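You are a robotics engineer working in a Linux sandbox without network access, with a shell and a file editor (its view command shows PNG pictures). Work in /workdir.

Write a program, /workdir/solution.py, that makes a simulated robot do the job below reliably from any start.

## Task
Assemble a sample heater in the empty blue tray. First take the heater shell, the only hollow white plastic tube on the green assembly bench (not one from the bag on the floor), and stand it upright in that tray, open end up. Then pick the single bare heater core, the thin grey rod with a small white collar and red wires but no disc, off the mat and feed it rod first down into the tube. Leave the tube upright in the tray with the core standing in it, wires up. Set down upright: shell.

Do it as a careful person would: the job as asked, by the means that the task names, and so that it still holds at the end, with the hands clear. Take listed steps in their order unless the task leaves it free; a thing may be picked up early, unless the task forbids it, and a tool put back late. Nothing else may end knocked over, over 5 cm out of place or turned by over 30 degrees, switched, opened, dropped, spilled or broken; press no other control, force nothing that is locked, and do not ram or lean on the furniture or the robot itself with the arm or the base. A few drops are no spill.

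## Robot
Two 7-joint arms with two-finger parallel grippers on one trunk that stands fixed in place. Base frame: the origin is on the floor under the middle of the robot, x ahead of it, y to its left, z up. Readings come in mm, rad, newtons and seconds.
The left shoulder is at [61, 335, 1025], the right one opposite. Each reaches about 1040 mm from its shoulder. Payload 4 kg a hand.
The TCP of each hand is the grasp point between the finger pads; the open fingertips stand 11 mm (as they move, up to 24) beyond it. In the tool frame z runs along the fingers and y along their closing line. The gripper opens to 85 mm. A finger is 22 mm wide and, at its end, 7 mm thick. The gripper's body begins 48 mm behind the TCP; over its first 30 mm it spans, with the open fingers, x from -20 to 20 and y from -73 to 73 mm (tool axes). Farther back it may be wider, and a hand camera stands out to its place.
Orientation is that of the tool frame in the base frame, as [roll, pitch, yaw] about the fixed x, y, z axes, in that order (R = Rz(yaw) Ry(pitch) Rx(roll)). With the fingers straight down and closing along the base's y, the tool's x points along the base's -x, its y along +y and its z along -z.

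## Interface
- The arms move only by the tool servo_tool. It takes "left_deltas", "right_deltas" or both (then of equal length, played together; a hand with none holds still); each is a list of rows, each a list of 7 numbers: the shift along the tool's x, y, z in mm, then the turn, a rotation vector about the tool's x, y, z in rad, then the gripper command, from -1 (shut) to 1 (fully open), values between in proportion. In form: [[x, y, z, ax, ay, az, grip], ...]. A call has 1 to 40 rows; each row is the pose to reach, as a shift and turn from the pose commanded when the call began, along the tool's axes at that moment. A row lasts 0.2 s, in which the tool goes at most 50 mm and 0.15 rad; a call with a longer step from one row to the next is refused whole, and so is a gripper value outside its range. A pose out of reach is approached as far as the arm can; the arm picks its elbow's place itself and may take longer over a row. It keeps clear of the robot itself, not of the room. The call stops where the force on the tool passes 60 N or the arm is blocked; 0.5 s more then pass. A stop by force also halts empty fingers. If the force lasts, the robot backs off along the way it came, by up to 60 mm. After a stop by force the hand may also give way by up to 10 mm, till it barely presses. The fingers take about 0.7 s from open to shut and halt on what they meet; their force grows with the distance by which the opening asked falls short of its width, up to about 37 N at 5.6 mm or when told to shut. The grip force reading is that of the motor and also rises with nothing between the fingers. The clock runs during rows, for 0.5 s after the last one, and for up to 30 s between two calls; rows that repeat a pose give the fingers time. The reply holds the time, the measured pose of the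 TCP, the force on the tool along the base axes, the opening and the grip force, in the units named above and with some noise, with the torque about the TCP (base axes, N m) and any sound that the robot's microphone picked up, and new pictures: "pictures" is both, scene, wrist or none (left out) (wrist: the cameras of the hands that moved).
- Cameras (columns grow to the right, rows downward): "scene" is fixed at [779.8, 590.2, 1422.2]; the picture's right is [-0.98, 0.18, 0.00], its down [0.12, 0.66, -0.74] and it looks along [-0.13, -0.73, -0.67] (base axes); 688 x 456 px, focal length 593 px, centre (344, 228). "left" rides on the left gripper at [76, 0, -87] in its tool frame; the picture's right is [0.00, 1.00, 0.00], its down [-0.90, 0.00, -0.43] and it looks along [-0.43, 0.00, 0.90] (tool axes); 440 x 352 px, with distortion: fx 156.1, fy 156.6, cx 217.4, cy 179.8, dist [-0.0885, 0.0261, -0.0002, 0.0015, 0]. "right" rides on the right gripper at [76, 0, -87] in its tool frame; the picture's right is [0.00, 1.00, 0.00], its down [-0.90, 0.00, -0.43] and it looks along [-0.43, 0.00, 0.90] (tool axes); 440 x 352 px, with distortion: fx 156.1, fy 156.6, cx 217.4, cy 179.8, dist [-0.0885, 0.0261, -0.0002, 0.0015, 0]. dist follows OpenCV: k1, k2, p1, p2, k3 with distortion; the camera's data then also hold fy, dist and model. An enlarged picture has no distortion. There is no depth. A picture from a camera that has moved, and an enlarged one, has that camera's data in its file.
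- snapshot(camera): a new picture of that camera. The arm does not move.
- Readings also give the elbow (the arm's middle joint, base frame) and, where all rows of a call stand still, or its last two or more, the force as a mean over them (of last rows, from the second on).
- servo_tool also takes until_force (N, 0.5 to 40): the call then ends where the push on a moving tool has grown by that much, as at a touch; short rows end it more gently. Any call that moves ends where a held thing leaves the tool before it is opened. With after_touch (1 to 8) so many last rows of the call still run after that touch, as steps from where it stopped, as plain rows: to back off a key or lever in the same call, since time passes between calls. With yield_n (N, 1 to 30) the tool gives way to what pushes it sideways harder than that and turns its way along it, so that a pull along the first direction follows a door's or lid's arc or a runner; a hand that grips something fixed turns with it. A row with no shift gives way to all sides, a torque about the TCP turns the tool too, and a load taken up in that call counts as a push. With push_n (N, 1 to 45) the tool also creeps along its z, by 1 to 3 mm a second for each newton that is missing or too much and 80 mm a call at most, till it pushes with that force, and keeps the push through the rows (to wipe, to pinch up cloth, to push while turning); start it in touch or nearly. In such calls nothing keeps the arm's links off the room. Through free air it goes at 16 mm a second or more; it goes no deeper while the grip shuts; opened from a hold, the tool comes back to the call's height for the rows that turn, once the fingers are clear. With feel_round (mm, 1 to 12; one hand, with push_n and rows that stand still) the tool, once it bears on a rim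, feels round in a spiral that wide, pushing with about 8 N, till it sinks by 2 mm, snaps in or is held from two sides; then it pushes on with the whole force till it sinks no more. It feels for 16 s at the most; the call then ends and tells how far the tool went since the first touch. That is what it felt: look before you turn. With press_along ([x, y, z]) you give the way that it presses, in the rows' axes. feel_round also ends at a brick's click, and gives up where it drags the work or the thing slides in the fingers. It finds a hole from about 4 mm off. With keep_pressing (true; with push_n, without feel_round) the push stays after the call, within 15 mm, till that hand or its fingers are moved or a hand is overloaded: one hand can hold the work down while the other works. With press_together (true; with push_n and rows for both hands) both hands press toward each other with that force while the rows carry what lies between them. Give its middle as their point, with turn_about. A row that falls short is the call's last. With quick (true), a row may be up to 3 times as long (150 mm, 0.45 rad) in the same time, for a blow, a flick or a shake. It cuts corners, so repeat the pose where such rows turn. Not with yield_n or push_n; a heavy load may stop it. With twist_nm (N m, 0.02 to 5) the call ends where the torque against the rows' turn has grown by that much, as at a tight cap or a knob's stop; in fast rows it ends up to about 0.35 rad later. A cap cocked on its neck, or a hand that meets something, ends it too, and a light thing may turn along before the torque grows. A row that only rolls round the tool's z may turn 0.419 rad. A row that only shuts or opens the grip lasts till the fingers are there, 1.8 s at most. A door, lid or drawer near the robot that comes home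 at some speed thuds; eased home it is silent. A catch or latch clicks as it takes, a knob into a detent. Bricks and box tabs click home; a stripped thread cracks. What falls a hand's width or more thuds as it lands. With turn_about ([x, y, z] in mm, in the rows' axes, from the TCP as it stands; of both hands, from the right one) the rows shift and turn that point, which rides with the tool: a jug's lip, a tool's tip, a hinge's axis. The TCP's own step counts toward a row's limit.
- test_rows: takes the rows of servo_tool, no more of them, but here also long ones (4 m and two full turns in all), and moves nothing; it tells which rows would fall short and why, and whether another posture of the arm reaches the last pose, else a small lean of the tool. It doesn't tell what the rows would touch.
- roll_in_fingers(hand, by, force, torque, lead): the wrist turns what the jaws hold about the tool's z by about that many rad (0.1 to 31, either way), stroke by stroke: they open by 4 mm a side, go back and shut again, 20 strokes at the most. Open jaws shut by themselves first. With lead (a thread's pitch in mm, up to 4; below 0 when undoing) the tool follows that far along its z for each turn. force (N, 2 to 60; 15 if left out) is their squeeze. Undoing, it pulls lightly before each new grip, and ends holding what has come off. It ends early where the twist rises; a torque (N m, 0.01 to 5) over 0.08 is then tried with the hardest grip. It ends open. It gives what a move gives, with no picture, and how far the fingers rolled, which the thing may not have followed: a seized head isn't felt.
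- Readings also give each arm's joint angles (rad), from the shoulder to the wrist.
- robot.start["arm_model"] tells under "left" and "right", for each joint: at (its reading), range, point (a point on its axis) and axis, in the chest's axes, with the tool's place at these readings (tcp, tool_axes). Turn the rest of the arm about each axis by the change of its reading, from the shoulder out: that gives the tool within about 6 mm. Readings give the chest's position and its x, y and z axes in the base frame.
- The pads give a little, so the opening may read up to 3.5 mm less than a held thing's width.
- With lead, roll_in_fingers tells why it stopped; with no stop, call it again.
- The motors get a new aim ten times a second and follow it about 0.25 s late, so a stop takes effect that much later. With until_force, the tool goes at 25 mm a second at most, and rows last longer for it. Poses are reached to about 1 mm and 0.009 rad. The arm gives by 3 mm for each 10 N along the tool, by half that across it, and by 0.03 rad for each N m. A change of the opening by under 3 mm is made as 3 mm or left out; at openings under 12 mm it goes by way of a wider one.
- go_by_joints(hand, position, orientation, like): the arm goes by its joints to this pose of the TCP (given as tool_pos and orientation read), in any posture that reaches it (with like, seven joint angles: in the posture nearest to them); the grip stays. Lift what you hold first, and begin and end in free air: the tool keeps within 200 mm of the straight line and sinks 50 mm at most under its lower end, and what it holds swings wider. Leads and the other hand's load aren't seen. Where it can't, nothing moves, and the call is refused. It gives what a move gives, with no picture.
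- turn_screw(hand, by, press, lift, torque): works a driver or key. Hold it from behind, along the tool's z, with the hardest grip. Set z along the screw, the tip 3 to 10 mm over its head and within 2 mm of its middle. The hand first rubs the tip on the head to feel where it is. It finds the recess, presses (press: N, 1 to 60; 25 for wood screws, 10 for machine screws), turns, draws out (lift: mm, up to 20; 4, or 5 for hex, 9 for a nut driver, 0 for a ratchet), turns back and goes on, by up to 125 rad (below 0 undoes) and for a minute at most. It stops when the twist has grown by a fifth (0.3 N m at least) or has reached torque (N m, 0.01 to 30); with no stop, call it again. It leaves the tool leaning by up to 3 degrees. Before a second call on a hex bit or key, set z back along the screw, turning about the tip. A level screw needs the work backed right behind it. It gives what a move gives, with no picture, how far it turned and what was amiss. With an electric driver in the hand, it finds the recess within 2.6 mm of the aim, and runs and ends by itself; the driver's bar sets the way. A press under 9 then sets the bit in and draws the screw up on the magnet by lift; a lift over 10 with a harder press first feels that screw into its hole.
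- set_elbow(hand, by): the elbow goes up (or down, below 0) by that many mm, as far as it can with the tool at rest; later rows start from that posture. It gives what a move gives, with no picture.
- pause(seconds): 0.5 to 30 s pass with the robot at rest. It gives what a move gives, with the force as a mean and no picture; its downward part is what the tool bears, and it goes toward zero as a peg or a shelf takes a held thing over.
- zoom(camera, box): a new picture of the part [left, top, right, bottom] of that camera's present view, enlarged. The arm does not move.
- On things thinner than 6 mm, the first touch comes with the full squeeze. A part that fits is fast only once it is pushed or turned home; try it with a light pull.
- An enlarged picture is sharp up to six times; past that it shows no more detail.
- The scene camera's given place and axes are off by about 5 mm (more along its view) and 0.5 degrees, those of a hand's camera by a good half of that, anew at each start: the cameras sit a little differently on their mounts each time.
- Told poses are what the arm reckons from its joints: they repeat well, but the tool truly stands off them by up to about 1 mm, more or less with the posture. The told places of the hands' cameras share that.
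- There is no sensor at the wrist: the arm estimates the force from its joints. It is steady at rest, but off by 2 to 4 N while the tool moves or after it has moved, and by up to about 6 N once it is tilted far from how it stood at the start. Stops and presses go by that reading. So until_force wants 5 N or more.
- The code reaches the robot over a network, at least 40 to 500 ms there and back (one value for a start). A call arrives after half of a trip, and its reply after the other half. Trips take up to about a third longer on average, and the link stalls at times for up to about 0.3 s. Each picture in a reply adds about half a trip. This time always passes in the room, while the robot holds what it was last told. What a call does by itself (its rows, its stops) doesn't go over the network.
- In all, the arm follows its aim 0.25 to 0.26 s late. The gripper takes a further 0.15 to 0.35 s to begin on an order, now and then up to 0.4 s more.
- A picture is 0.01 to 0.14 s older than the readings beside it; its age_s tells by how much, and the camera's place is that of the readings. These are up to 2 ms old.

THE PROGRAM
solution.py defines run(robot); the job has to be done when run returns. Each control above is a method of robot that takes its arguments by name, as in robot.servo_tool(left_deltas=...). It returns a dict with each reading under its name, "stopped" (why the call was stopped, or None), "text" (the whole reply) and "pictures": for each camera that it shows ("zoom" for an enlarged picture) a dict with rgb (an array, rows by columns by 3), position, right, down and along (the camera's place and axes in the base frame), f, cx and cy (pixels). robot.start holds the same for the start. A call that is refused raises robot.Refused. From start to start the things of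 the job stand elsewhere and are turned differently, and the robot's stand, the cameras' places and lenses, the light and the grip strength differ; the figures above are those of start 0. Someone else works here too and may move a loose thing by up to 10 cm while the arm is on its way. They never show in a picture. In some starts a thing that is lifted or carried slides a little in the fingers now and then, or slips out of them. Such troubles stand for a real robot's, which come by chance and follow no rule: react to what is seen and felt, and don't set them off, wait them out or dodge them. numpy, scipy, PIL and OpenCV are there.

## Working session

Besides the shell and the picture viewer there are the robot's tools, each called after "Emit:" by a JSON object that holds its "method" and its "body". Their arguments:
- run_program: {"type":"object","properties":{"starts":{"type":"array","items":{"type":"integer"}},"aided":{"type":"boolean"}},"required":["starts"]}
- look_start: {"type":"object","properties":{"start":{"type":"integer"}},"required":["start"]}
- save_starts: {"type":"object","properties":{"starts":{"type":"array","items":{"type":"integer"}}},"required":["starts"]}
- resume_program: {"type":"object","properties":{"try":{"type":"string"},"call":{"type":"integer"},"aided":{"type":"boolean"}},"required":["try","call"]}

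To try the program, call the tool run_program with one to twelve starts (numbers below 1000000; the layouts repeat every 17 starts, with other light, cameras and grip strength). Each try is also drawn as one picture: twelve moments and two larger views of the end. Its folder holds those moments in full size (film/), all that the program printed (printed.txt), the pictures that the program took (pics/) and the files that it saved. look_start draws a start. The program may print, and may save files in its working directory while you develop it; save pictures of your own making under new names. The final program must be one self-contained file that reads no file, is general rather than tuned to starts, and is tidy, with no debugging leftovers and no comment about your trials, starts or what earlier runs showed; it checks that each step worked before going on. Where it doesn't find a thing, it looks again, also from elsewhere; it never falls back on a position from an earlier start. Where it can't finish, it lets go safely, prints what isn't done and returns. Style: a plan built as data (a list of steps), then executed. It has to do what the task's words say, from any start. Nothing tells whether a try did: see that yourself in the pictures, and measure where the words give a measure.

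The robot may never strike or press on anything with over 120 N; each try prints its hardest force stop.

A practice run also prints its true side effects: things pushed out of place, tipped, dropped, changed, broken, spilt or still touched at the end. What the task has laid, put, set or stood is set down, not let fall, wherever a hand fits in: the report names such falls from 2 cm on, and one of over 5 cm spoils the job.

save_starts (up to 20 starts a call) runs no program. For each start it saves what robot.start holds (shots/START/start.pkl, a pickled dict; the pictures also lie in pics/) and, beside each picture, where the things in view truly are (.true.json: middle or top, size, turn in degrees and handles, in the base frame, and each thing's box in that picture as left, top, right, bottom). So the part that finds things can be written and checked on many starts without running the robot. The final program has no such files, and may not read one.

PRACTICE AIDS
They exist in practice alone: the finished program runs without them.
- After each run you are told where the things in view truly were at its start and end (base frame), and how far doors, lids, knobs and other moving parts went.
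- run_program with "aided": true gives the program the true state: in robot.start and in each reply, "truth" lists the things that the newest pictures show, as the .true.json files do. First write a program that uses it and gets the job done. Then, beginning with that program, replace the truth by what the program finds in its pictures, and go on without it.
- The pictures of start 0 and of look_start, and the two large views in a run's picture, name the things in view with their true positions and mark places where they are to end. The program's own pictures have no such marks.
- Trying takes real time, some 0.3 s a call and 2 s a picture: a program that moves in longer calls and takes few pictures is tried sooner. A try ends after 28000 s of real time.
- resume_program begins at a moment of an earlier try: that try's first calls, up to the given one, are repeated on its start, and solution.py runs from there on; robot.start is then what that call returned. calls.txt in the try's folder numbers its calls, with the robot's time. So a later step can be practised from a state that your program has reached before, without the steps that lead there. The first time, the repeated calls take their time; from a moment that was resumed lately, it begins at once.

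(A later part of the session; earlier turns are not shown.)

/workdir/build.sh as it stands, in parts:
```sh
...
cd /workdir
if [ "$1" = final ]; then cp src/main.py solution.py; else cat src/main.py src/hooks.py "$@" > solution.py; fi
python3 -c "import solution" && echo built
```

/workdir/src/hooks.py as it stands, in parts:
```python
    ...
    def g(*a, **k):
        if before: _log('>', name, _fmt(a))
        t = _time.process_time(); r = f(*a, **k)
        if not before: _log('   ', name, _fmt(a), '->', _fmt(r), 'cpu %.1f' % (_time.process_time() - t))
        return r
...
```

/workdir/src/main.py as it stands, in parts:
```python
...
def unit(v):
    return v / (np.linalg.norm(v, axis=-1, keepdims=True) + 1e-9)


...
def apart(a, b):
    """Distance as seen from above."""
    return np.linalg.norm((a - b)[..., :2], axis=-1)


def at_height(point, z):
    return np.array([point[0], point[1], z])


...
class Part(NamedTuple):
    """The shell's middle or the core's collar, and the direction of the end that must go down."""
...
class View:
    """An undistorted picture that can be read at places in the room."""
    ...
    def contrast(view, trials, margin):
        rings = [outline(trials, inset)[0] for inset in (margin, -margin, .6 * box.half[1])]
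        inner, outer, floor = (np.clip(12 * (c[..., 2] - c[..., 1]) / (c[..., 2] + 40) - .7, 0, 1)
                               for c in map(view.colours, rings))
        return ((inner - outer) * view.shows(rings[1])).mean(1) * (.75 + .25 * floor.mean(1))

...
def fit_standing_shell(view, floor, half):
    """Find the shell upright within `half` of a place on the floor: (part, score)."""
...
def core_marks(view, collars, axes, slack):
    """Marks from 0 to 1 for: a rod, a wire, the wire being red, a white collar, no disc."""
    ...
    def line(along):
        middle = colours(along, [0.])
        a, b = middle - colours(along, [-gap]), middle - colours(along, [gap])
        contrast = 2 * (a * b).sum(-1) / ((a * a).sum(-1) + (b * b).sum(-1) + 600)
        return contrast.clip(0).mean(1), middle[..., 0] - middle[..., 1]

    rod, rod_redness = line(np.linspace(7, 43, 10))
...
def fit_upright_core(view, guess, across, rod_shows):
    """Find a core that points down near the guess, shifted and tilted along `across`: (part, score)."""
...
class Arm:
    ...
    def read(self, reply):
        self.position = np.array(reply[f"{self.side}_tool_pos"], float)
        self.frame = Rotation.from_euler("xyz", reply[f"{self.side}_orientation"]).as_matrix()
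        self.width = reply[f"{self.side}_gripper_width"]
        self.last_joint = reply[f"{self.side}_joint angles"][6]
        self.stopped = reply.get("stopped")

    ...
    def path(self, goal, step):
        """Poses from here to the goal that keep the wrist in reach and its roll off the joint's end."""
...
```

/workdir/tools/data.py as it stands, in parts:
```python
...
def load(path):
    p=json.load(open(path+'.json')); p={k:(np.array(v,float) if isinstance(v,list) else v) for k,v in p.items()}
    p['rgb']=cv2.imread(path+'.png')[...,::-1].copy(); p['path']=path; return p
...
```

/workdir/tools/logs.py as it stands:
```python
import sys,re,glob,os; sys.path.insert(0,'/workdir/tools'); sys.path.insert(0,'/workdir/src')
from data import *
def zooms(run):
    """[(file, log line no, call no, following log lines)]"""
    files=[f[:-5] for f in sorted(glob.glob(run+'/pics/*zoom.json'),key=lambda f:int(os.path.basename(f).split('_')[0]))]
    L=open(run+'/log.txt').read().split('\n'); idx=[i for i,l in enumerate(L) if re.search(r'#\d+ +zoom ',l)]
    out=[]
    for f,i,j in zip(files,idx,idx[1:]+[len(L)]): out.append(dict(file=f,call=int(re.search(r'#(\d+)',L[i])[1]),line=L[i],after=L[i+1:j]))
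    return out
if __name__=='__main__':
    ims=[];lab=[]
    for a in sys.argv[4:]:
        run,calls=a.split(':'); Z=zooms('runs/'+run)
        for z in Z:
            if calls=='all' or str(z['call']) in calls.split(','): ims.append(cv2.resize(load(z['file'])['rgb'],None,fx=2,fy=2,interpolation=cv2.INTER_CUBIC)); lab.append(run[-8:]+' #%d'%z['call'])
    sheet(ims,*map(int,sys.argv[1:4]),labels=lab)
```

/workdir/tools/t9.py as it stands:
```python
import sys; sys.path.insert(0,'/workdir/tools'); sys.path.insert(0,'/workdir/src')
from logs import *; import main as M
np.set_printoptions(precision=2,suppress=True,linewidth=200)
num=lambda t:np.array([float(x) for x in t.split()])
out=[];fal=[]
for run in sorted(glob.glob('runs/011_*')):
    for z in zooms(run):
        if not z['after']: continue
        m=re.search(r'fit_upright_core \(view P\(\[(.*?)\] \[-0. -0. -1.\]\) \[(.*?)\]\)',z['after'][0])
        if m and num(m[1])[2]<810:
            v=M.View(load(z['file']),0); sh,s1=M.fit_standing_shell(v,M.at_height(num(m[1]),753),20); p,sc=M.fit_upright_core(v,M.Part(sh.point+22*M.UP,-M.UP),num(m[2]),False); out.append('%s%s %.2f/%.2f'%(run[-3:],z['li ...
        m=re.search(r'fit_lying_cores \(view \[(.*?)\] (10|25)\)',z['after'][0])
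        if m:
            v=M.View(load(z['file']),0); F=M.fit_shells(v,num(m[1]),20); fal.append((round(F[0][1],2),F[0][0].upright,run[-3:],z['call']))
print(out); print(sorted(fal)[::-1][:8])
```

```bash
cd /workdir && cat > tools/brief.sh <<'EOF'
#!/bin/bash
# brief.sh run from to : decisions only
awk -v a=${2:-0} -v b=${3:-999} '{n=$2; sub("#","",n); if (n+0>=a && n+0<=b) print}' runs/$1/log.txt | grep -v "zoom\|free_mat\|fit_pads" | sed 's/ cpu [0-9.]*//; s/\[-0. -0. -1.\]/up/g; s/  */ /g; s/ q \[.*\]//' | cut -c1-${W:-150}
EOF
chmod +x tools/brief.sh; W=230 tools/brief.sh 013_start17 17 32; echo; tools/brief.sh 013_start17 70 104 | grep -v "openness\|lying_shell"; grep "zoom" runs/013_start17/log.txt | tail -22 | cut -c1-220
```

```text
 30.8 #17 servo right 7 [925.9, -103.3, 793.3] F [-1.0, 0.2, 0.7] w 49.9 
 32.5 #18 servo right 1 [926.1, -103.3, 794.1] F [-1.0, 0.2, 0.6] w 21.2 
 33.8 #19 servo right 3 [925.8, -103.3, 852.6] F [-1.1, -0.5, 2.2] w 21.2 
 33.8 #19 > STAND THE SHELL UPRIGHT IN THE TRAY ()
 35.8 #20 servo right 5 [920.6, -99.0, 852.5] F [-2.4, -0.1, 3.1] w 21.2
 36.8 #21 servo right 2 [919.6, -97.8, 852.6] F [-0.1, 0.5, 1.8] w 21.2
 38.0 #22 servo right 2 [917.5, -98.7, 852.2] F [0.2, 0.9, 1.4] w 21.2
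 39.5 #23 servo right 4 [915.8, -99.4, 881.2] F [0.4, -0.7, 0.9] w 21.2
 39.5 #23 REFUSED go_by_joints it found no way there; nothing moved
 39.5 #23 > let_go ()
 41.5 #24 servo right 3 [913.3, -100.2, 905.6] F [0.7, -0.7, 0.0] w 21.2
 41.5 #24 > put_aside ()
 44.9 #25 servo right 6 [927.5, -97.7, 854.9] F [-0.6, 0.1, 2.4] w 21.2 
 44.9 #25 > set_down ( pose([926.4 -98.8 794.2] -19 52))
 46.0 #26 servo right 2 [925.4, -99.6, 815.0] F [-0.9, 1.1, 3.7] w 21.2 
 50.0 #27 servo right 17 [926.6, -98.9, 794.2] F [1.0, 0.2, 3.3] w 21.2 stopped in row 16 (right hand): the force on the tool changed by as much as was asked; the commanded pose now lies on the row's line, as far along as the tool
 50.0 #27 > release ()
 51.2 #28 servo right 1 [926.5, -98.8, 793.9] F [1.2, 0.3, 2.7] w 35.2 
 52.4 #29 servo right 1 [926.1, -98.3, 794.4] F [1.0, 0.0, 2.7] w 49.9 
 54.1 #30 servo right 5 [882.1, -82.7, 851.3] F [0.3, -1.3, 1.8] w 49.9 
 55.8 #31 servo right 5 [837.5, -67.8, 908.9] F [-0.8, -0.8, 2.5] w 49.9 
 55.8 #31 > BRING BOTH HANDS TO WHERE THEY SEE THE BENCH ()
 56.7 #32 go_by left 0 [540.0, 360.1, 1000.3] F [0.9, -1.3, 0.7] w 85.1 

 104.9 #70 fit_lying_cores (view [ 720.66 -146.96 750. ] 8) -> ((P([ 720.2 -146. 753. ] [0. 1. 0.]) 0.90) (P([ 719.5 -125.6 753. ] [ 0.01 -1. 0. ]) 0.
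 104.9 #70 still_there ( core) -> True
 107.3 #71 servo right 7 [720.3, -160.0, 772.6] F [0.4, -1.0, -2.8] w 26.5 
 108.7 #72 servo right 1 [720.4, -160.1, 773.0] F [0.5, -1.1, -2.6] w 5.5 
 110.6 #73 servo right 6 [719.8, -161.0, 873.2] F [1.7, 0.1, -0.8] w 5.5 
 110.6 #73 > FEED THE CORE INTO THE SHELL ()
 110.6 #73 > aim_core ()
 115.7 #74 servo right 22 [732.4, 122.6, 889.6] F [-1.1, -1.3, 1.4] w 5.5 
 115.7 #75 fit_standing_shell (view [749.73 131.4 753. ] 20.00) -> (P([753.2 133.6 778. ] up) 0.93)
 118.9 #76 servo left 8 [678.7, 287.3, 863.0] F [0.1, -2.0, 2.4] w 85.1 
 120.1 #77 servo right 1 [734.4, 125.3, 881.1] F [0.4, -1.3, 0.4] w 5.5 
 120.1 #78 fit_standing_shell (view [753.21 133.62 753. ] 20) -> (P([745.2 138.5 778. ] up) 0.71)
 120.1 #78 fit_upright_core (view P([752.3 134.1 867.9] [-0. 0. -1.]) [-0.9 -0.44 0. ]) -> (P([757.8 136.7 864.6] [-0. 0. -1.]) 0.59)
 120.1 #78 measure_core ( P([753.2 133.6 778. ] up)) -> 5.56
 121.3 #79 servo right 1 [730.4, 121.9, 884.1] F [1.0, 1.0, -0.1] w 5.5 
 121.3 #80 fit_standing_shell (view [753.21 133.62 753. ] 20) -> (P([745.2 138.4 778. ] up) 0.72)
 121.3 #80 fit_upright_core (view P([753.9 133.3 867.7] [-0. 0. -1.]) [-0.9 -0.44 0. ]) -> (P([754. 133.4 867.8] [-0.01 0. -1. ]) 0.52)
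 121.3 #80 measure_core ( P([753.2 133.6 778. ] up)) -> 0.86
 124.1 #81 servo right 8 [729.8, 122.0, 825.2] F [0.2, -0.5, 0.0] w 5.5 
 124.1 #81 > release ()
 125.5 #82 servo right 1 [729.7, 122.3, 825.3] F [0.3, -0.3, 0.0] w 20.0 
 127.0 #83 servo right 1 [729.7, 122.3, 825.3] F [0.3, -0.4, 0.0] w 26.0 
 128.8 #84 servo right 6 [698.5, 106.9, 894.7] F [0.0, -1.7, 0.3] w 26.0 
 128.8 #85 fit_standing_shell (view [753.21 133.62 753. ] 20.00) -> (P([744.9 139. 778. ] up) 0.70)
 128.8 #85 fit_upright_core (view P([744.9 139. 800. ] up) [-0.9 -0.44 0. ]) -> (P([741.1 137.2 801.2] [ 0.09 0.04 -1. ]) 0.23)
 128.8 #85 > let_go ()
 130.9 #86 servo right 6 [667.6, 91.3, 963.3] F [-1.0, -1.4, -0.4] w 26.0 
 130.9 #86 > BRING BOTH HANDS TO WHERE THEY SEE THE BENCH ()
 133.1 #87 servo left 4 [678.5, 286.2, 929.2] F [-1.2, -0.4, 2.2] w 85.1 
 135.0 #88 go_by left 0 [540.1, 360.3, 1000.1] F [0.2, -0.3, 3.0] w 85.1 
 143.7 #89 go_by right 0 [570.2, -150.1, 950.1] F [-1.0, -0.3, -0.3] w 26.0 
 144.9 #90 servo right 1 [570.3, -150.2, 950.2] F [-1.0, -0.3, -0.4] w 49.9 
 144.9 #91 > FIND THE EMPTY BLUE TRAY ()
 144.9 #92 fit_box ((view) box(None 0) [820. -90. 750.] 300.00) -> (box([998. -3. 803.] 0) 1.00)
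 144.9 #94 fit_box ((view view) box(None 0) [820. -90. 750.] 300.00) -> (box([756. 130. 786.] 0) 0.91)
 144.9 #94 > FIND THE SHELL ( shell)
 144.9 #95 fit_standing_shell (view [820. -90. 750.] 100.00) -> (P([885.4 10.8 775. ] up) 0.11)
 144.9 #96 fit_standing_shell (view [820. 110. 753.] 100.00) -> (P([748.7 129.4 778. ] up) 0.86)
 144.9 #97 fit_standing_shell (view [748.66 129.41 753. ] 20.00) -> (P([748.7 129.4 778. ] up) 0.84)
 144.9 #97 > FIND THE BARE CORE ( core)
 144.9 #98 fit_standing_shell (view [748.73 129.43 753. ] 20.00) -> (P([748.7 129.4 778. ] up) 0.85)
 144.9 #98 fit_upright_core (view P([748.7 129.4 800. ] up) [ 0.85 -0.53 0. ]) -> (P([746.1 131.1 795.8] [ 0.07 -0.04 -1. ]) 0.88)
 144.9 #98 > TAKE THE HANDS CLEAR AND CHECK THE HEATER ()
 150.3 #99 servo left 1 [539.9, 360.2, 999.6] F [-0.5, -0.3, 3.0] w 85.1 
 150.3 #101 fit_box ((view view) box(None 0) [755.81 130.49 786. ] 120) -> (box([756. 136. 786.] 180) 0.92)
 150.3 #102 fit_standing_shell (view [748.73 129.43 753. ] 20.00) -> (P([748.8 129.5 778. ] up) 0.84)
 150.3 #103 fit_standing_shell (view [748.8 129.48 753. ] 20.00) -> (P([748.8 129.4 778. ] up) 0.83)
 150.3 #103 fit_upright_core (view P([748.8 129.4 800. ] up) [ 0.85 -0.53 0. ]) -> (P([746.2 131. 795.6] [ 0.07 -0.04 -1. ]) 0.87)
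  92.4 #60   zoom right x3.7 {'shell': ([750.0, 132.0, 778.0], 178.0, 0), ' tray': ([760.0, 130.0, 768.0], -90.0, 0), ' core': ([720.0, -138.0, 753.0], 0.0, 89)}
  96.8 #63   zoom right x6.0 {'shell': ([750.0, 132.0, 778.0], 178.0, 0), ' tray': ([760.0, 130.0, 768.0], -90.0, 0), ' core': ([720.0, -138.0, 753.0], 0.0, 89)}
  96.8 #64   zoom right x2.8 {'shell': ([750.0, 132.0, 778.0], 178.0, 0), ' tray': ([760.0, 130.0, 768.0], -90.0, 0), ' core': ([720.0, -138.0, 753.0], 0.0, 89)}
  96.8 #65   zoom right x5.8 {'shell': ([750.0, 132.0, 778.0], 178.0, 0), ' tray': ([760.0, 130.0, 768.0], -90.0, 0), ' core': ([720.0, -138.0, 753.0], 0.0, 89)}
 103.0 #68   zoom right x3.5 {'shell': ([750.0, 132.0, 778.0], 178.0, 0), ' tray': ([760.0, 130.0, 768.0], -90.0, 0), ' core': ([720.0, -138.0, 753.0], 0.0, 89)}
 104.9 #70   zoom right x3.6 {'shell': ([750.0, 132.0, 778.0], 178.0, 0), ' tray': ([760.0, 130.0, 768.0], -90.0, 0), ' core': ([720.0, -138.0, 753.0], 0.0, 89)}
 115.7 #75   zoom right x3.3 {'shell': ([750.0, 132.0, 778.0], 178.0, 0), ' tray': ([760.0, 130.0, 768.0], -90.0, 0), ' core': ([751.0, 131.0, 868.0], 115.0, 0)}
 120.1 #78   zoom left x2.9 {'shell': ([750.0, 132.0, 778.0], 178.0, 0), ' tray': ([760.0, 130.0, 768.0], -90.0, 0), ' core': ([753.0, 134.0, 859.0], 116.0, 0)}
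 121.3 #80   zoom left x2.9 {'shell': ([750.0, 132.0, 778.0], 178.0, 0), ' tray': ([760.0, 130.0, 768.0], -90.0, 0), ' core': ([749.0, 131.0, 863.0], 115.0, 0)}
 128.8 #85   zoom left x5.2 {'shell': ([750.0, 132.0, 778.0], 178.0, 0), ' tray': ([760.0, 130.0, 768.0], -90.0, 0), ' core': ([745.0, 131.0, 792.0], 106.0, 5)}
 144.9 #91   zoom right x3.0 {'shell': ([750.0, 132.0, 778.0], 178.0, 0), ' tray': ([760.0, 130.0, 768.0], -90.0, 0), ' core': ([745.0, 131.0, 792.0], 106.0, 5)}
 144.9 #92   zoom right x1.4 {'shell': ([750.0, 132.0, 778.0], 178.0, 0), ' tray': ([760.0, 130.0, 768.0], -90.0, 0), ' core': ([745.0, 131.0, 792.0], 106.0, 5)}
 144.9 #93   zoom left x1.3 {'shell': ([750.0, 132.0, 778.0], 178.0, 0), ' tray': ([760.0, 130.0, 768.0], -90.0, 0), ' core': ([745.0, 131.0, 792.0], 106.0, 5)}
 144.9 #94   zoom right x1.0 {'shell': ([750.0, 132.0, 778.0], 178.0, 0), ' tray': ([760.0, 130.0, 768.0], -90.0, 0), ' core': ([745.0, 131.0, 792.0], 106.0, 5)}
 144.9 #95   zoom right x2.8 {'shell': ([750.0, 132.0, 778.0], 178.0, 0), ' tray': ([760.0, 130.0, 768.0], -90.0, 0), ' core': ([745.0, 131.0, 792.0], 106.0, 5)}
 144.9 #96   zoom right x2.8 {'shell': ([750.0, 132.0, 778.0], 178.0, 0), ' tray': ([760.0, 130.0, 768.0], -90.0, 0), ' core': ([745.0, 131.0, 792.0], 106.0, 5)}
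 144.9 #97   zoom right x6.0 {'shell': ([750.0, 132.0, 778.0], 178.0, 0), ' tray': ([760.0, 130.0, 768.0], -90.0, 0), ' core': ([745.0, 131.0, 792.0], 106.0, 5)}
 144.9 #98   zoom right x6.0 {'shell': ([750.0, 132.0, 778.0], 178.0, 0), ' tray': ([760.0, 130.0, 768.0], -90.0, 0), ' core': ([745.0, 131.0, 792.0], 106.0, 5)}
 150.3 #100   zoom left x1.7 {'shell': ([750.0, 132.0, 778.0], 178.0, 0), ' tray': ([760.0, 130.0, 768.0], -90.0, 0), ' core': ([745.0, 131.0, 792.0], 106.0, 5)}
 150.3 #101   zoom right x1.3 {'shell': ([750.0, 132.0, 778.0], 178.0, 0), ' tray': ([760.0, 130.0, 768.0], -90.0, 0), ' core': ([745.0, 131.0, 792.0], 106.0, 5)}
 150.3 #102   zoom right x6.0 {'shell': ([750.0, 132.0, 778.0], 178.0, 0), ' tray': ([760.0, 130.0, 768.0], -90.0, 0), ' core': ([745.0, 131.0, 792.0], 106.0, 5)}
 150.3 #103   zoom right x6.0 {'shell': ([750.0, 132.0, 778.0], 178.0, 0), ' tray': ([760.0, 130.0, 768.0], -90.0, 0), ' core': ([745.0, 131.0, 792.0], 106.0, 5)}
```

View /workdir/runs/013_start17/film.png

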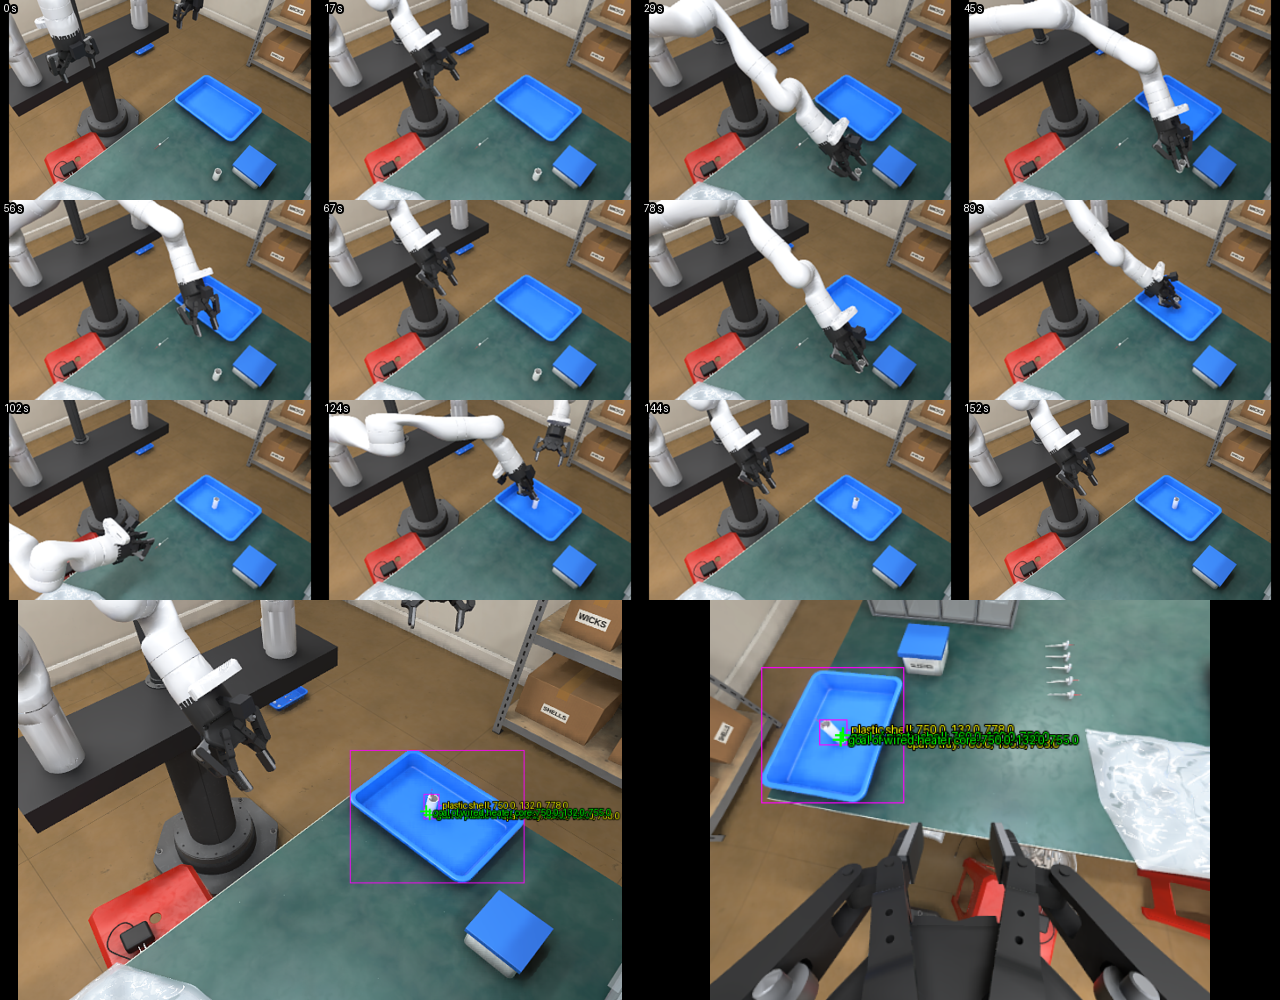

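```bash
cd /workdir && python3 tools/logs.py 3 500 400 runs/013_start17:78,80,85 runs/012_start215:46,48,53 && cat tools/logs.py tools/t9.py; grep -h "fit_upright_core" runs/01[23]_*/log.txt | awk '{print $(NF-2)}' | tr -d ')' | sort -n | tr '\n' ' '
```

```text
0.04 0.05 0.05 0.06 0.06 0.06 0.07 0.07 0.07 0.07 0.07 0.08 0.08 0.08 0.09 0.10 0.15 0.23 0.41 0.44 0.49 0.51 0.52 0.55 0.56 0.56 0.58 0.58 0.59 0.59 0.63 0.64 0.64 0.66 0.69 0.69 0.69 0.69 0.69 0.70 0.71 0.72 0.74 0.76 0.76 0.76 0.76 0.76 0.76 0.77 0.77 0.78 0.78 0.78 0.80 0.80 0.85 0.85 0.85 0.86 0.86 0.86 0.87 0.87 0.87 0.88 0.88 0.88 0.89 0.90 0.90 Traceback (most recent call last):
  File "/workdir/tools/logs.py", line 13, in <module>
    run,calls=a.split(':'); Z=zooms('runs/'+run)
                              ~~~~~^^^^^^^^^^^^^
  File "/workdir/tools/logs.py", line 6, in zooms
    L=open(run+'/log.txt').read().split('\n'); idx=[i for i,l in enumerate(L) if re.search(r'#\d+ +zoom ',l)]
      ~~~~^^^^^^^^^^^^^^^^
FileNotFoundError: [Errno 2] No such file or directory: 'runs/runs/013_start17/log.txt'
```

View /tmp/m.png

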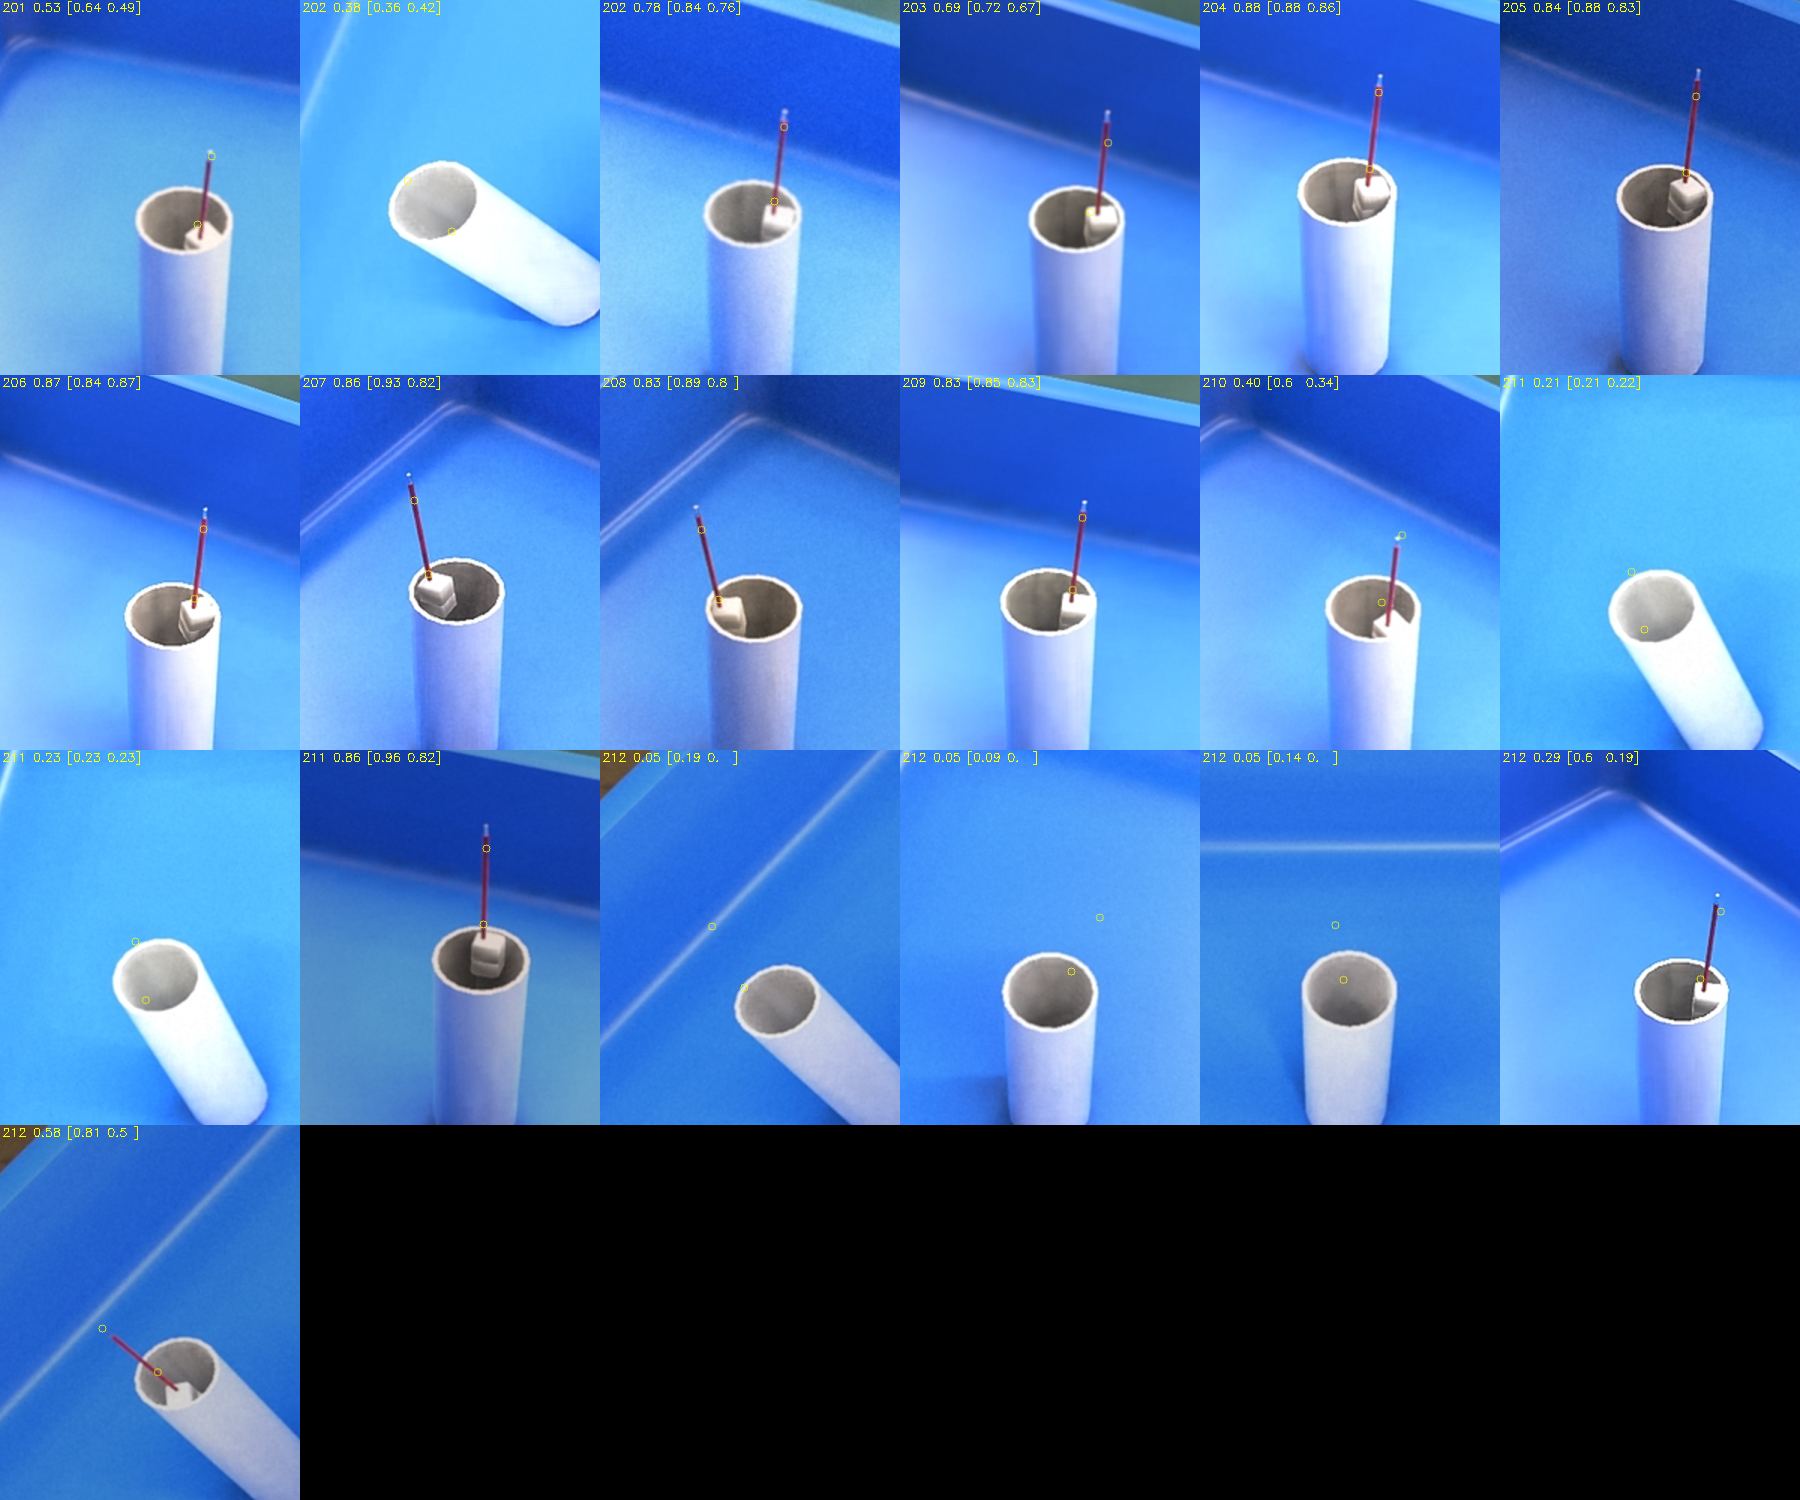

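```bash
cd /workdir && python3 tools/logs.py 3 500 400 013_start17:78,80,85 012_start215:46,48,53 && cat tools/logs.py tools/t9.py; grep "fit_upright_core" runs/01[23]_*/log.txt | awk '{s=$(NF-2); sub("\\)","",s); if (s+0>0.12 && s+0<0.6) print $1,$2,$3,s}'
```

```text
import sys,re,glob,os; sys.path.insert(0,'/workdir/tools'); sys.path.insert(0,'/workdir/src')
from data import *
def zooms(run):
    """[(file, log line no, call no, following log lines)]"""
    files=[f[:-5] for f in sorted(glob.glob(run+'/pics/*zoom.json'),key=lambda f:int(os.path.basename(f).split('_')[0]))]
    L=open(run+'/log.txt').read().split('\n'); idx=[i for i,l in enumerate(L) if re.search(r'#\d+ +zoom ',l)]
    out=[]
    for f,i,j in zip(files,idx,idx[1:]+[len(L)]): out.append(dict(file=f,call=int(re.search(r'#(\d+)',L[i])[1]),line=L[i],after=L[i+1:j]))
    return out
if __name__=='__main__':
    ims=[];lab=[]
    for a in sys.argv[4:]:
        run,calls=a.split(':'); Z=zooms('runs/'+run)
        for z in Z:
            if calls=='all' or str(z['call']) in calls.split(','): ims.append(cv2.resize(load(z['file'])['rgb'],None,fx=2,fy=2,interpolation=cv2.INTER_CUBIC)); lab.append(run[-8:]+' #%d'%z['call'])
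    sheet(ims,*map(int,sys.argv[1:4]),labels=lab)
import sys; sys.path.insert(0,'/workdir/tools'); sys.path.insert(0,'/workdir/src')
from logs import *; import main as M
np.set_printoptions(precision=2,suppress=True,linewidth=200)
num=lambda t:np.array([float(x) for x in t.split()])
out=[];fal=[]
for run in sorted(glob.glob('runs/011_*')):
    for z in zooms(run):
        if not z['after']: continue
        m=re.search(r'fit_upright_core \(view P\(\[(.*?)\] \[-0. -0. -1.\]\) \[(.*?)\]\)',z['after'][0])
        if m and num(m[1])[2]<810:
            v=M.View(load(z['file']),0); sh,s1=M.fit_standing_shell(v,M.at_height(num(m[1]),753),20); p,sc=M.fit_upright_core(v,M.Part(sh.point+22*M.UP,-M.UP),num(m[2]),False); out.append('%s%s %.2f/%.2f'%(run[-3:],z['line'].split()[3][0],s1,sc))
        m=re.search(r'fit_lying_cores \(view \[(.*?)\] (10|25)\)',z['after'][0])
        if m:
            v=M.View(load(z['file']),0); F=M.fit_shells(v,num(m[1]),20); fal.append((round(F[0][1],2),F[0][0].upright,run[-3:],z['call']))
print(out); print(sorted(fal)[::-1][:8])
runs/012_start202/log.txt: 79.4 #47 0.41
runs/012_start202/log.txt: 83.9 #52 0.59
runs/012_start211/log.txt: 75.4 #49 0.58
runs/012_start213/log.txt: 75.8 #43 0.58
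runs/012_start214/log.txt: 49.0 #28 0.15
runs/012_start215/log.txt: 87.0 #46 0.56
runs/013_start17/log.txt: 120.1 #78 0.59
runs/013_start17/log.txt: 121.3 #80 0.52
runs/013_start17/log.txt: 128.8 #85 0.23
runs/013_start20/log.txt: 124.7 #69 0.44
runs/013_start20/log.txt: 129.0 #74 0.51
runs/013_start20/log.txt: 130.8 #76 0.49
runs/013_start23/log.txt: 96.9 #71 0.55
runs/013_start23/log.txt: 98.0 #73 0.56
```

View /tmp/m.png

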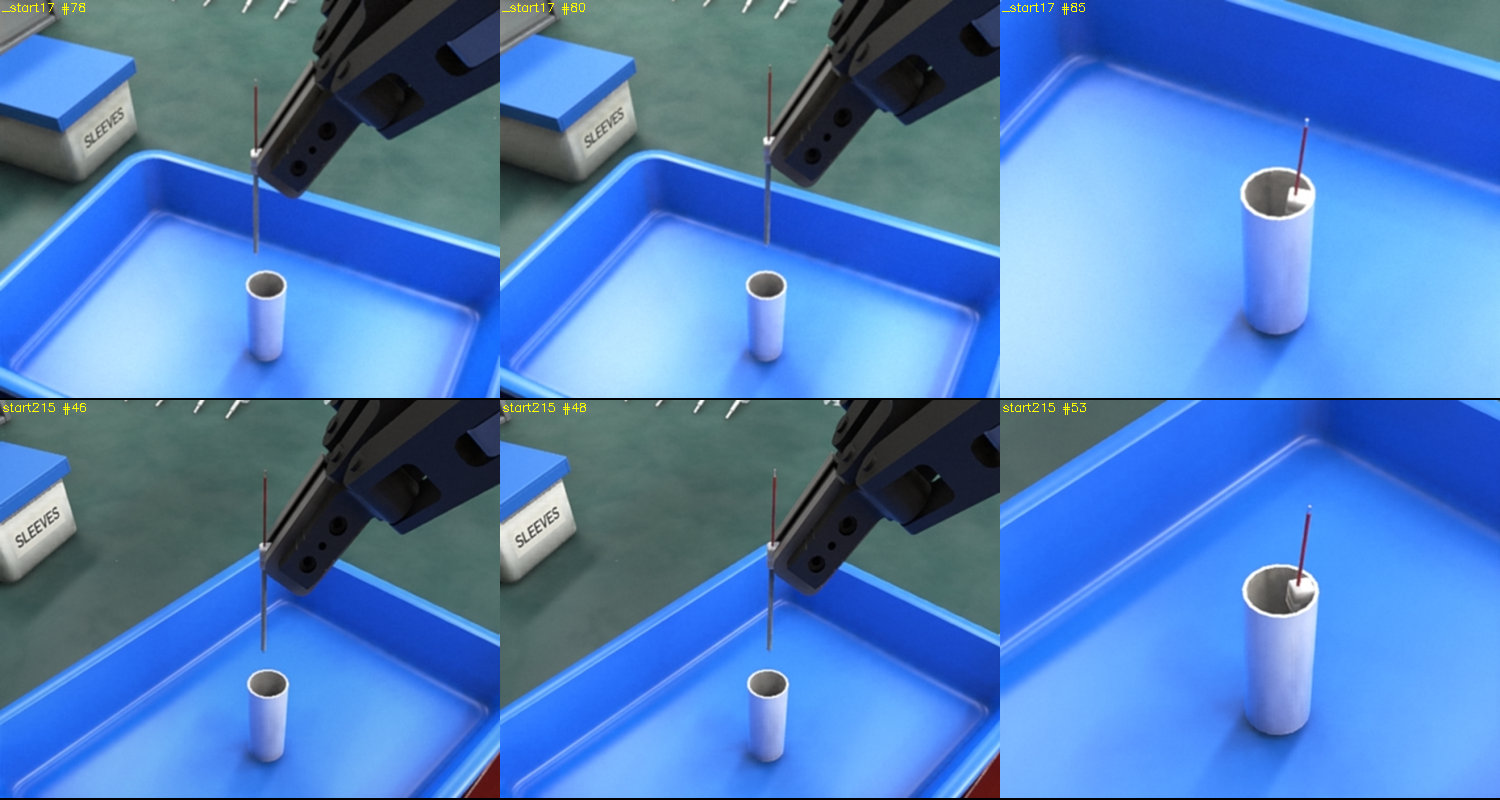

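```bash
cd /workdir && cat tools/t8.py && cat > tools/t10.py <<'EOF'
import sys; sys.path.insert(0,'/workdir/tools'); sys.path.insert(0,'/workdir/src')
from logs import *; import main as M
np.set_printoptions(precision=2,suppress=True,linewidth=200)
num=lambda t:np.array([float(x) for x in t.split()])
held=[];ins=[];emp=[]
for run in sorted(glob.glob('runs/01[1-9]_*')):
    Z=zooms(run); L=open(run+'/log.txt').read().split('\n')
    feed=[int(re.search(r'#(\d+)',l)[1]) for l in L if '> release' in l][-1]
    for z in Z:
        t='\n'.join(z['after'][:3]); m=re.search(r'fit_upright_core \(view P\(\[(.*?)\] \[(.*?)\]\) \[(.*?)\]\) -> \(P\(\[(.*?)\]',t)
        if not m: continue
        v=M.View(load(z['file']),0); g=num(m[1]); name='%s#%d'%(run[5:].replace('_start',':'),z['call'])
        if g[2]<810:
            sh,s1=M.fit_standing_shell(v,M.at_height(g,753),20); p,sc=M.fit_upright_core(v,M.Part(sh.point+22*M.UP,-M.UP),num(m[3]),False)
            (ins if z['call']>feed else emp).append((round(sc,2),name,M.core_marks(v,p.point[None],p.axis[None],.4)[1:3,0]))
        else:
            s=re.search(r'fit_standing_shell \(view \[(.*?)\] \d+\) -> \(P\(\[(.*?)\]',t); v.eye+=(num(s[1])-num(s[2]))*[1,1,0]
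            p,sc=M.fit_upright_core(v,M.Part(g,M.unit(num(m[2]))),num(m[3]),True)
            held.append((round(sc,2),name,M.core_marks(v,p.point[None],p.axis[None],.4)[:3,0],round(M.apart(p.point,num(m[4])),1)))
k=lambda r:r[0]
print('held',len(held),'max moved',max(h[3] for h in held)); [print('  ',*r) for r in sorted(held,key=k)[:6]]
print('in',len(ins)); [print('  ',*r) for r in sorted(ins,key=k)[:5]]
print('empty',len(emp)); [print('  ',*r) for r in sorted(emp,key=k)[-4:]]
EOF
python3 tools/t10.py
```

```text
import sys; sys.path.insert(0,'/workdir/tools'); sys.path.insert(0,'/workdir/src')
from logs import *; import main as M
np.set_printoptions(precision=2,suppress=True,linewidth=200)
rows=[]
for run in sorted(glob.glob('runs/01[01]_*')):
    Z=zooms(run); truth=None
    num=lambda t:np.array([float(x) for x in t.split()])
    for z in Z:
        if any('still_there ( core) -> True' in l for l in z['after']): truth=num(re.search(r'P\(\[(.*?)\]',z['after'][0])[1])
    for z in Z:
        m=re.search(r'fit_lying_cores \(view \[(.*?)\] ([\d.]+)\)',z['after'][0]) if z['after'] else None
        if not m or float(m[2])>200: continue
        v=M.View(load(z['file']),0); fl=num(m[1]); F=M.fit_lying_cores(v,fl,float(m[2]))
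        for p,sc in F:
            d=M.apart(p.point,truth); kind='true' if d<9 and p.axis[1]>.98 else 'near' if d<50 else 'decoy' if p.point[0]>870 and p.point[1]<-250 else 'false'
            rows.append((kind,sc,run[-3:],z['call'],m[2],v.scale(fl),M.core_marks(v,p.point[None],p.axis[None],.5)[:,0]))
for k in ('true','near','decoy','false'):
    R=sorted([r for r in rows if r[0]==k],key=lambda r:r[1]*(1 if k=='true' else -1)); print(k,len(R))
    for r in R[:6]: print('  %.2f'%r[1],*r[2:5],'%.1f'%r[5],r[6])
held 51 max moved 0.3
   0.36 011:211#69 [0.9  0.82 0.13] 0.1
   0.4 011:202#87 [0.77 0.91 0.16] 0.0
   0.41 012:202#47 [0.82 0.9  0.19] 0.0
   0.44 011:202#89 [0.74 0.93 0.24] 0.1
   0.44 013:20#69 [0.76 0.91 0.22] 0.0
   0.49 011:211#67 [0.84 0.77 0.28] 0.2
in 51
   0.23 013:17#85 [0.87 0.  ]
   0.56 011:212#69 [0.76 0.49]
   0.63 012:202#57 [0.92 0.54]
   0.64 013:23#78 [0.67 0.63]
   0.65 011:201#48 [0.65 0.65]
empty 23
   0.1 012:215#28 [0.36 0.  ]
   0.11 011:212#39 [0.43 0.  ]
   0.11 012:211#34 [0.43 0.  ]
   0.16 012:214#28 [0.28 0.12]
```

```bash
cd /workdir && python3 - <<'EOF'
s=open('src/main.py').read()
old="""        return contrast.clip(0).mean(1), middle[..., 0] - middle[..., 1]
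"""
new="""        unblurred = middle + .4 * (a + b)
        redness = np.minimum(unblurred[..., 0] - unblurred[..., 1], -(a + b)[..., 1])
        return contrast.clip(0).mean(1), redness
"""
assert old in s
open('src/main.py','w').write(s.replace(old,new))
EOF
sed -i "s#runs/01\[01\]_\*#runs/01[012]_*#" tools/t8.py; python3 tools/t10.py; python3 tools/t8.py
```

```text
held 51 max moved 0.2
   0.74 013:20#69 [0.76 0.91 0.7 ] 0.1
   0.74 013:23#73 [0.79 0.72 0.73] 0.1
   0.76 011:211#69 [0.81 0.9  0.71] 0.1
   0.78 011:202#89 [0.76 0.92 0.75] 0.0
   0.78 011:203#41 [0.85 0.89 0.74] 0.0
   0.78 012:202#47 [0.76 0.91 0.75] 0.1
in 51
   0.72 013:23#78 [0.67 0.84]
   0.76 011:201#48 [0.74 0.86]
   0.79 012:212#55 [0.76 0.88]
   0.79 013:17#85 [0.76 0.85]
   0.83 013:18#89 [0.82 0.87]
empty 23
   0.1 011:212#46 [0.41 0.  ]
   0.1 012:215#28 [0.36 0.  ]
   0.11 011:212#39 [0.43 0.  ]
   0.11 012:211#34 [0.43 0.  ]
true 65
  0.36 212 48 160 0.8 [0.88 0.21 0.16 0.67 0.9 ]
  0.50 211 53 160 0.8 [0.96 0.4  0.34 0.78 0.93]
  0.53 215 32 100.00 1.1 [0.98 0.49 0.35 0.75 0.95]
  0.63 212 34 100.00 1.1 [0.96 0.64 0.54 0.65 0.88]
  0.69 213 29 100.00 1.1 [0.96 0.68 0.61 0.78 0.85]
  0.72 211 35 100.00 1.1 [0.96 0.71 0.66 0.76 0.82]
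near 173
  0.30 211 53 160 0.8 [0.71 0.98 0.   0.42 0.89]
  0.29 202 33 100.00 1.1 [0.73 0.98 0.   0.33 0.83]
  0.28 202 37 20.00 2.5 [0.86 0.99 0.   0.23 0.72]
  0.28 202 77 25 2.4 [0.85 0.97 0.   0.26 0.67]
  0.28 215 32 100.00 1.1 [0.78 0.99 0.   0.25 0.7 ]
  0.28 202 37 20.00 2.5 [0.84 0.87 0.   0.25 0.67]
decoy 72
  0.32 202 36 10 2.1 [0.65 0.95 0.   0.73 0.9 ]
  0.32 211 47 10 2.1 [0.63 0.96 0.   0.74 0.87]
  0.32 202 34 10 2.0 [0.66 0.94 0.   0.72 0.87]
  0.32 202 35 10 1.9 [0.51 0.96 0.   0.71 0.93]
  0.32 202 33 10 2.0 [0.65 0.95 0.   0.73 0.85]
  0.32 211 28 10 2.0 [0.63 0.96 0.   0.72 0.86]
false 134
  0.34 211 35 10 2.8 [0.92 0.93 0.   0.61 0.99]
  0.34 212 48 160 0.8 [0.95 0.95 0.   0.49 0.95]
  0.34 212 48 160 0.8 [0.96 0.96 0.   0.53 0.91]
  0.34 202 32 100.00 1.1 [0.97 0.96 0.   0.51 0.93]
  0.34 202 32 100.00 1.1 [0.96 0.94 0.   0.48 0.97]
  0.34 215 31 100.00 1.1 [0.95 0.95 0.   0.47 0.97]
```

```bash
cd /workdir && sed -i 's/redness = np.minimum(unblurred\[..., 0\] - unblurred\[..., 1\], -(a + b)\[..., 1\])/redness = np.minimum(unblurred[..., 0] - unblurred[..., 1], 25 - (a + b)[..., 1])/' src/main.py; python3 tools/t10.py; python3 tools/t8.py | grep -v "^  0.[0-2]"
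```

```text
held 51 max moved 0.2
   0.74 013:23#73 [0.79 0.72 0.73] 0.1
   0.76 011:211#69 [0.81 0.91 0.71] 0.1
   0.76 013:20#69 [0.77 0.91 0.72] 0.1
   0.78 011:202#89 [0.76 0.92 0.75] 0.0
   0.78 011:203#41 [0.85 0.89 0.74] 0.0
   0.78 012:202#47 [0.76 0.91 0.75] 0.1
in 51
   0.72 013:23#78 [0.67 0.85]
   0.79 011:201#48 [0.78 0.79]
   0.79 012:212#55 [0.76 0.88]
   0.81 011:210#48 [0.77 0.9 ]
   0.83 013:17#85 [0.86 0.82]
empty 23
   0.1 012:214#28 [0.21 0.07]
   0.1 012:215#28 [0.36 0.  ]
   0.11 011:212#39 [0.43 0.  ]
   0.11 012:211#34 [0.43 0.  ]
true 65
  0.70 212 48 160 0.8 [0.91 0.67 0.63 0.72 0.91]
  0.76 214 29 100.00 1.1 [0.97 0.71 0.81 0.76 0.79]
  0.77 211 53 160 0.8 [0.98 0.79 0.71 0.81 0.93]
  0.78 212 34 100.00 1.1 [0.97 0.75 0.75 0.77 0.87]
  0.78 211 35 100.00 1.1 [0.96 0.74 0.79 0.81 0.82]
  0.79 215 32 100.00 1.1 [0.98 0.8  0.72 0.82 0.95]
near 173
  0.30 211 53 160 0.8 [0.71 0.98 0.   0.42 0.89]
decoy 72
  0.32 202 36 10 2.1 [0.65 0.95 0.   0.73 0.9 ]
  0.32 211 47 10 2.1 [0.63 0.96 0.   0.74 0.87]
  0.32 211 50 10 2.1 [0.95 0.71 0.63 0.45 0.08]
  0.32 202 34 10 2.0 [0.66 0.94 0.   0.72 0.87]
  0.32 202 35 10 1.9 [0.51 0.96 0.   0.71 0.93]
  0.32 202 33 10 2.0 [0.65 0.95 0.   0.73 0.85]
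false 134
  0.37 202 39 160 0.8 [0.68 0.27 0.23 0.48 0.91]
  0.34 211 35 10 2.8 [0.92 0.93 0.   0.61 0.99]
  0.34 212 48 160 0.8 [0.95 0.95 0.   0.49 0.95]
  0.34 212 48 160 0.8 [0.96 0.96 0.   0.53 0.91]
  0.34 202 32 100.00 1.1 [0.97 0.96 0.   0.51 0.93]
  0.34 202 32 100.00 1.1 [0.96 0.94 0.   0.48 0.97]
```

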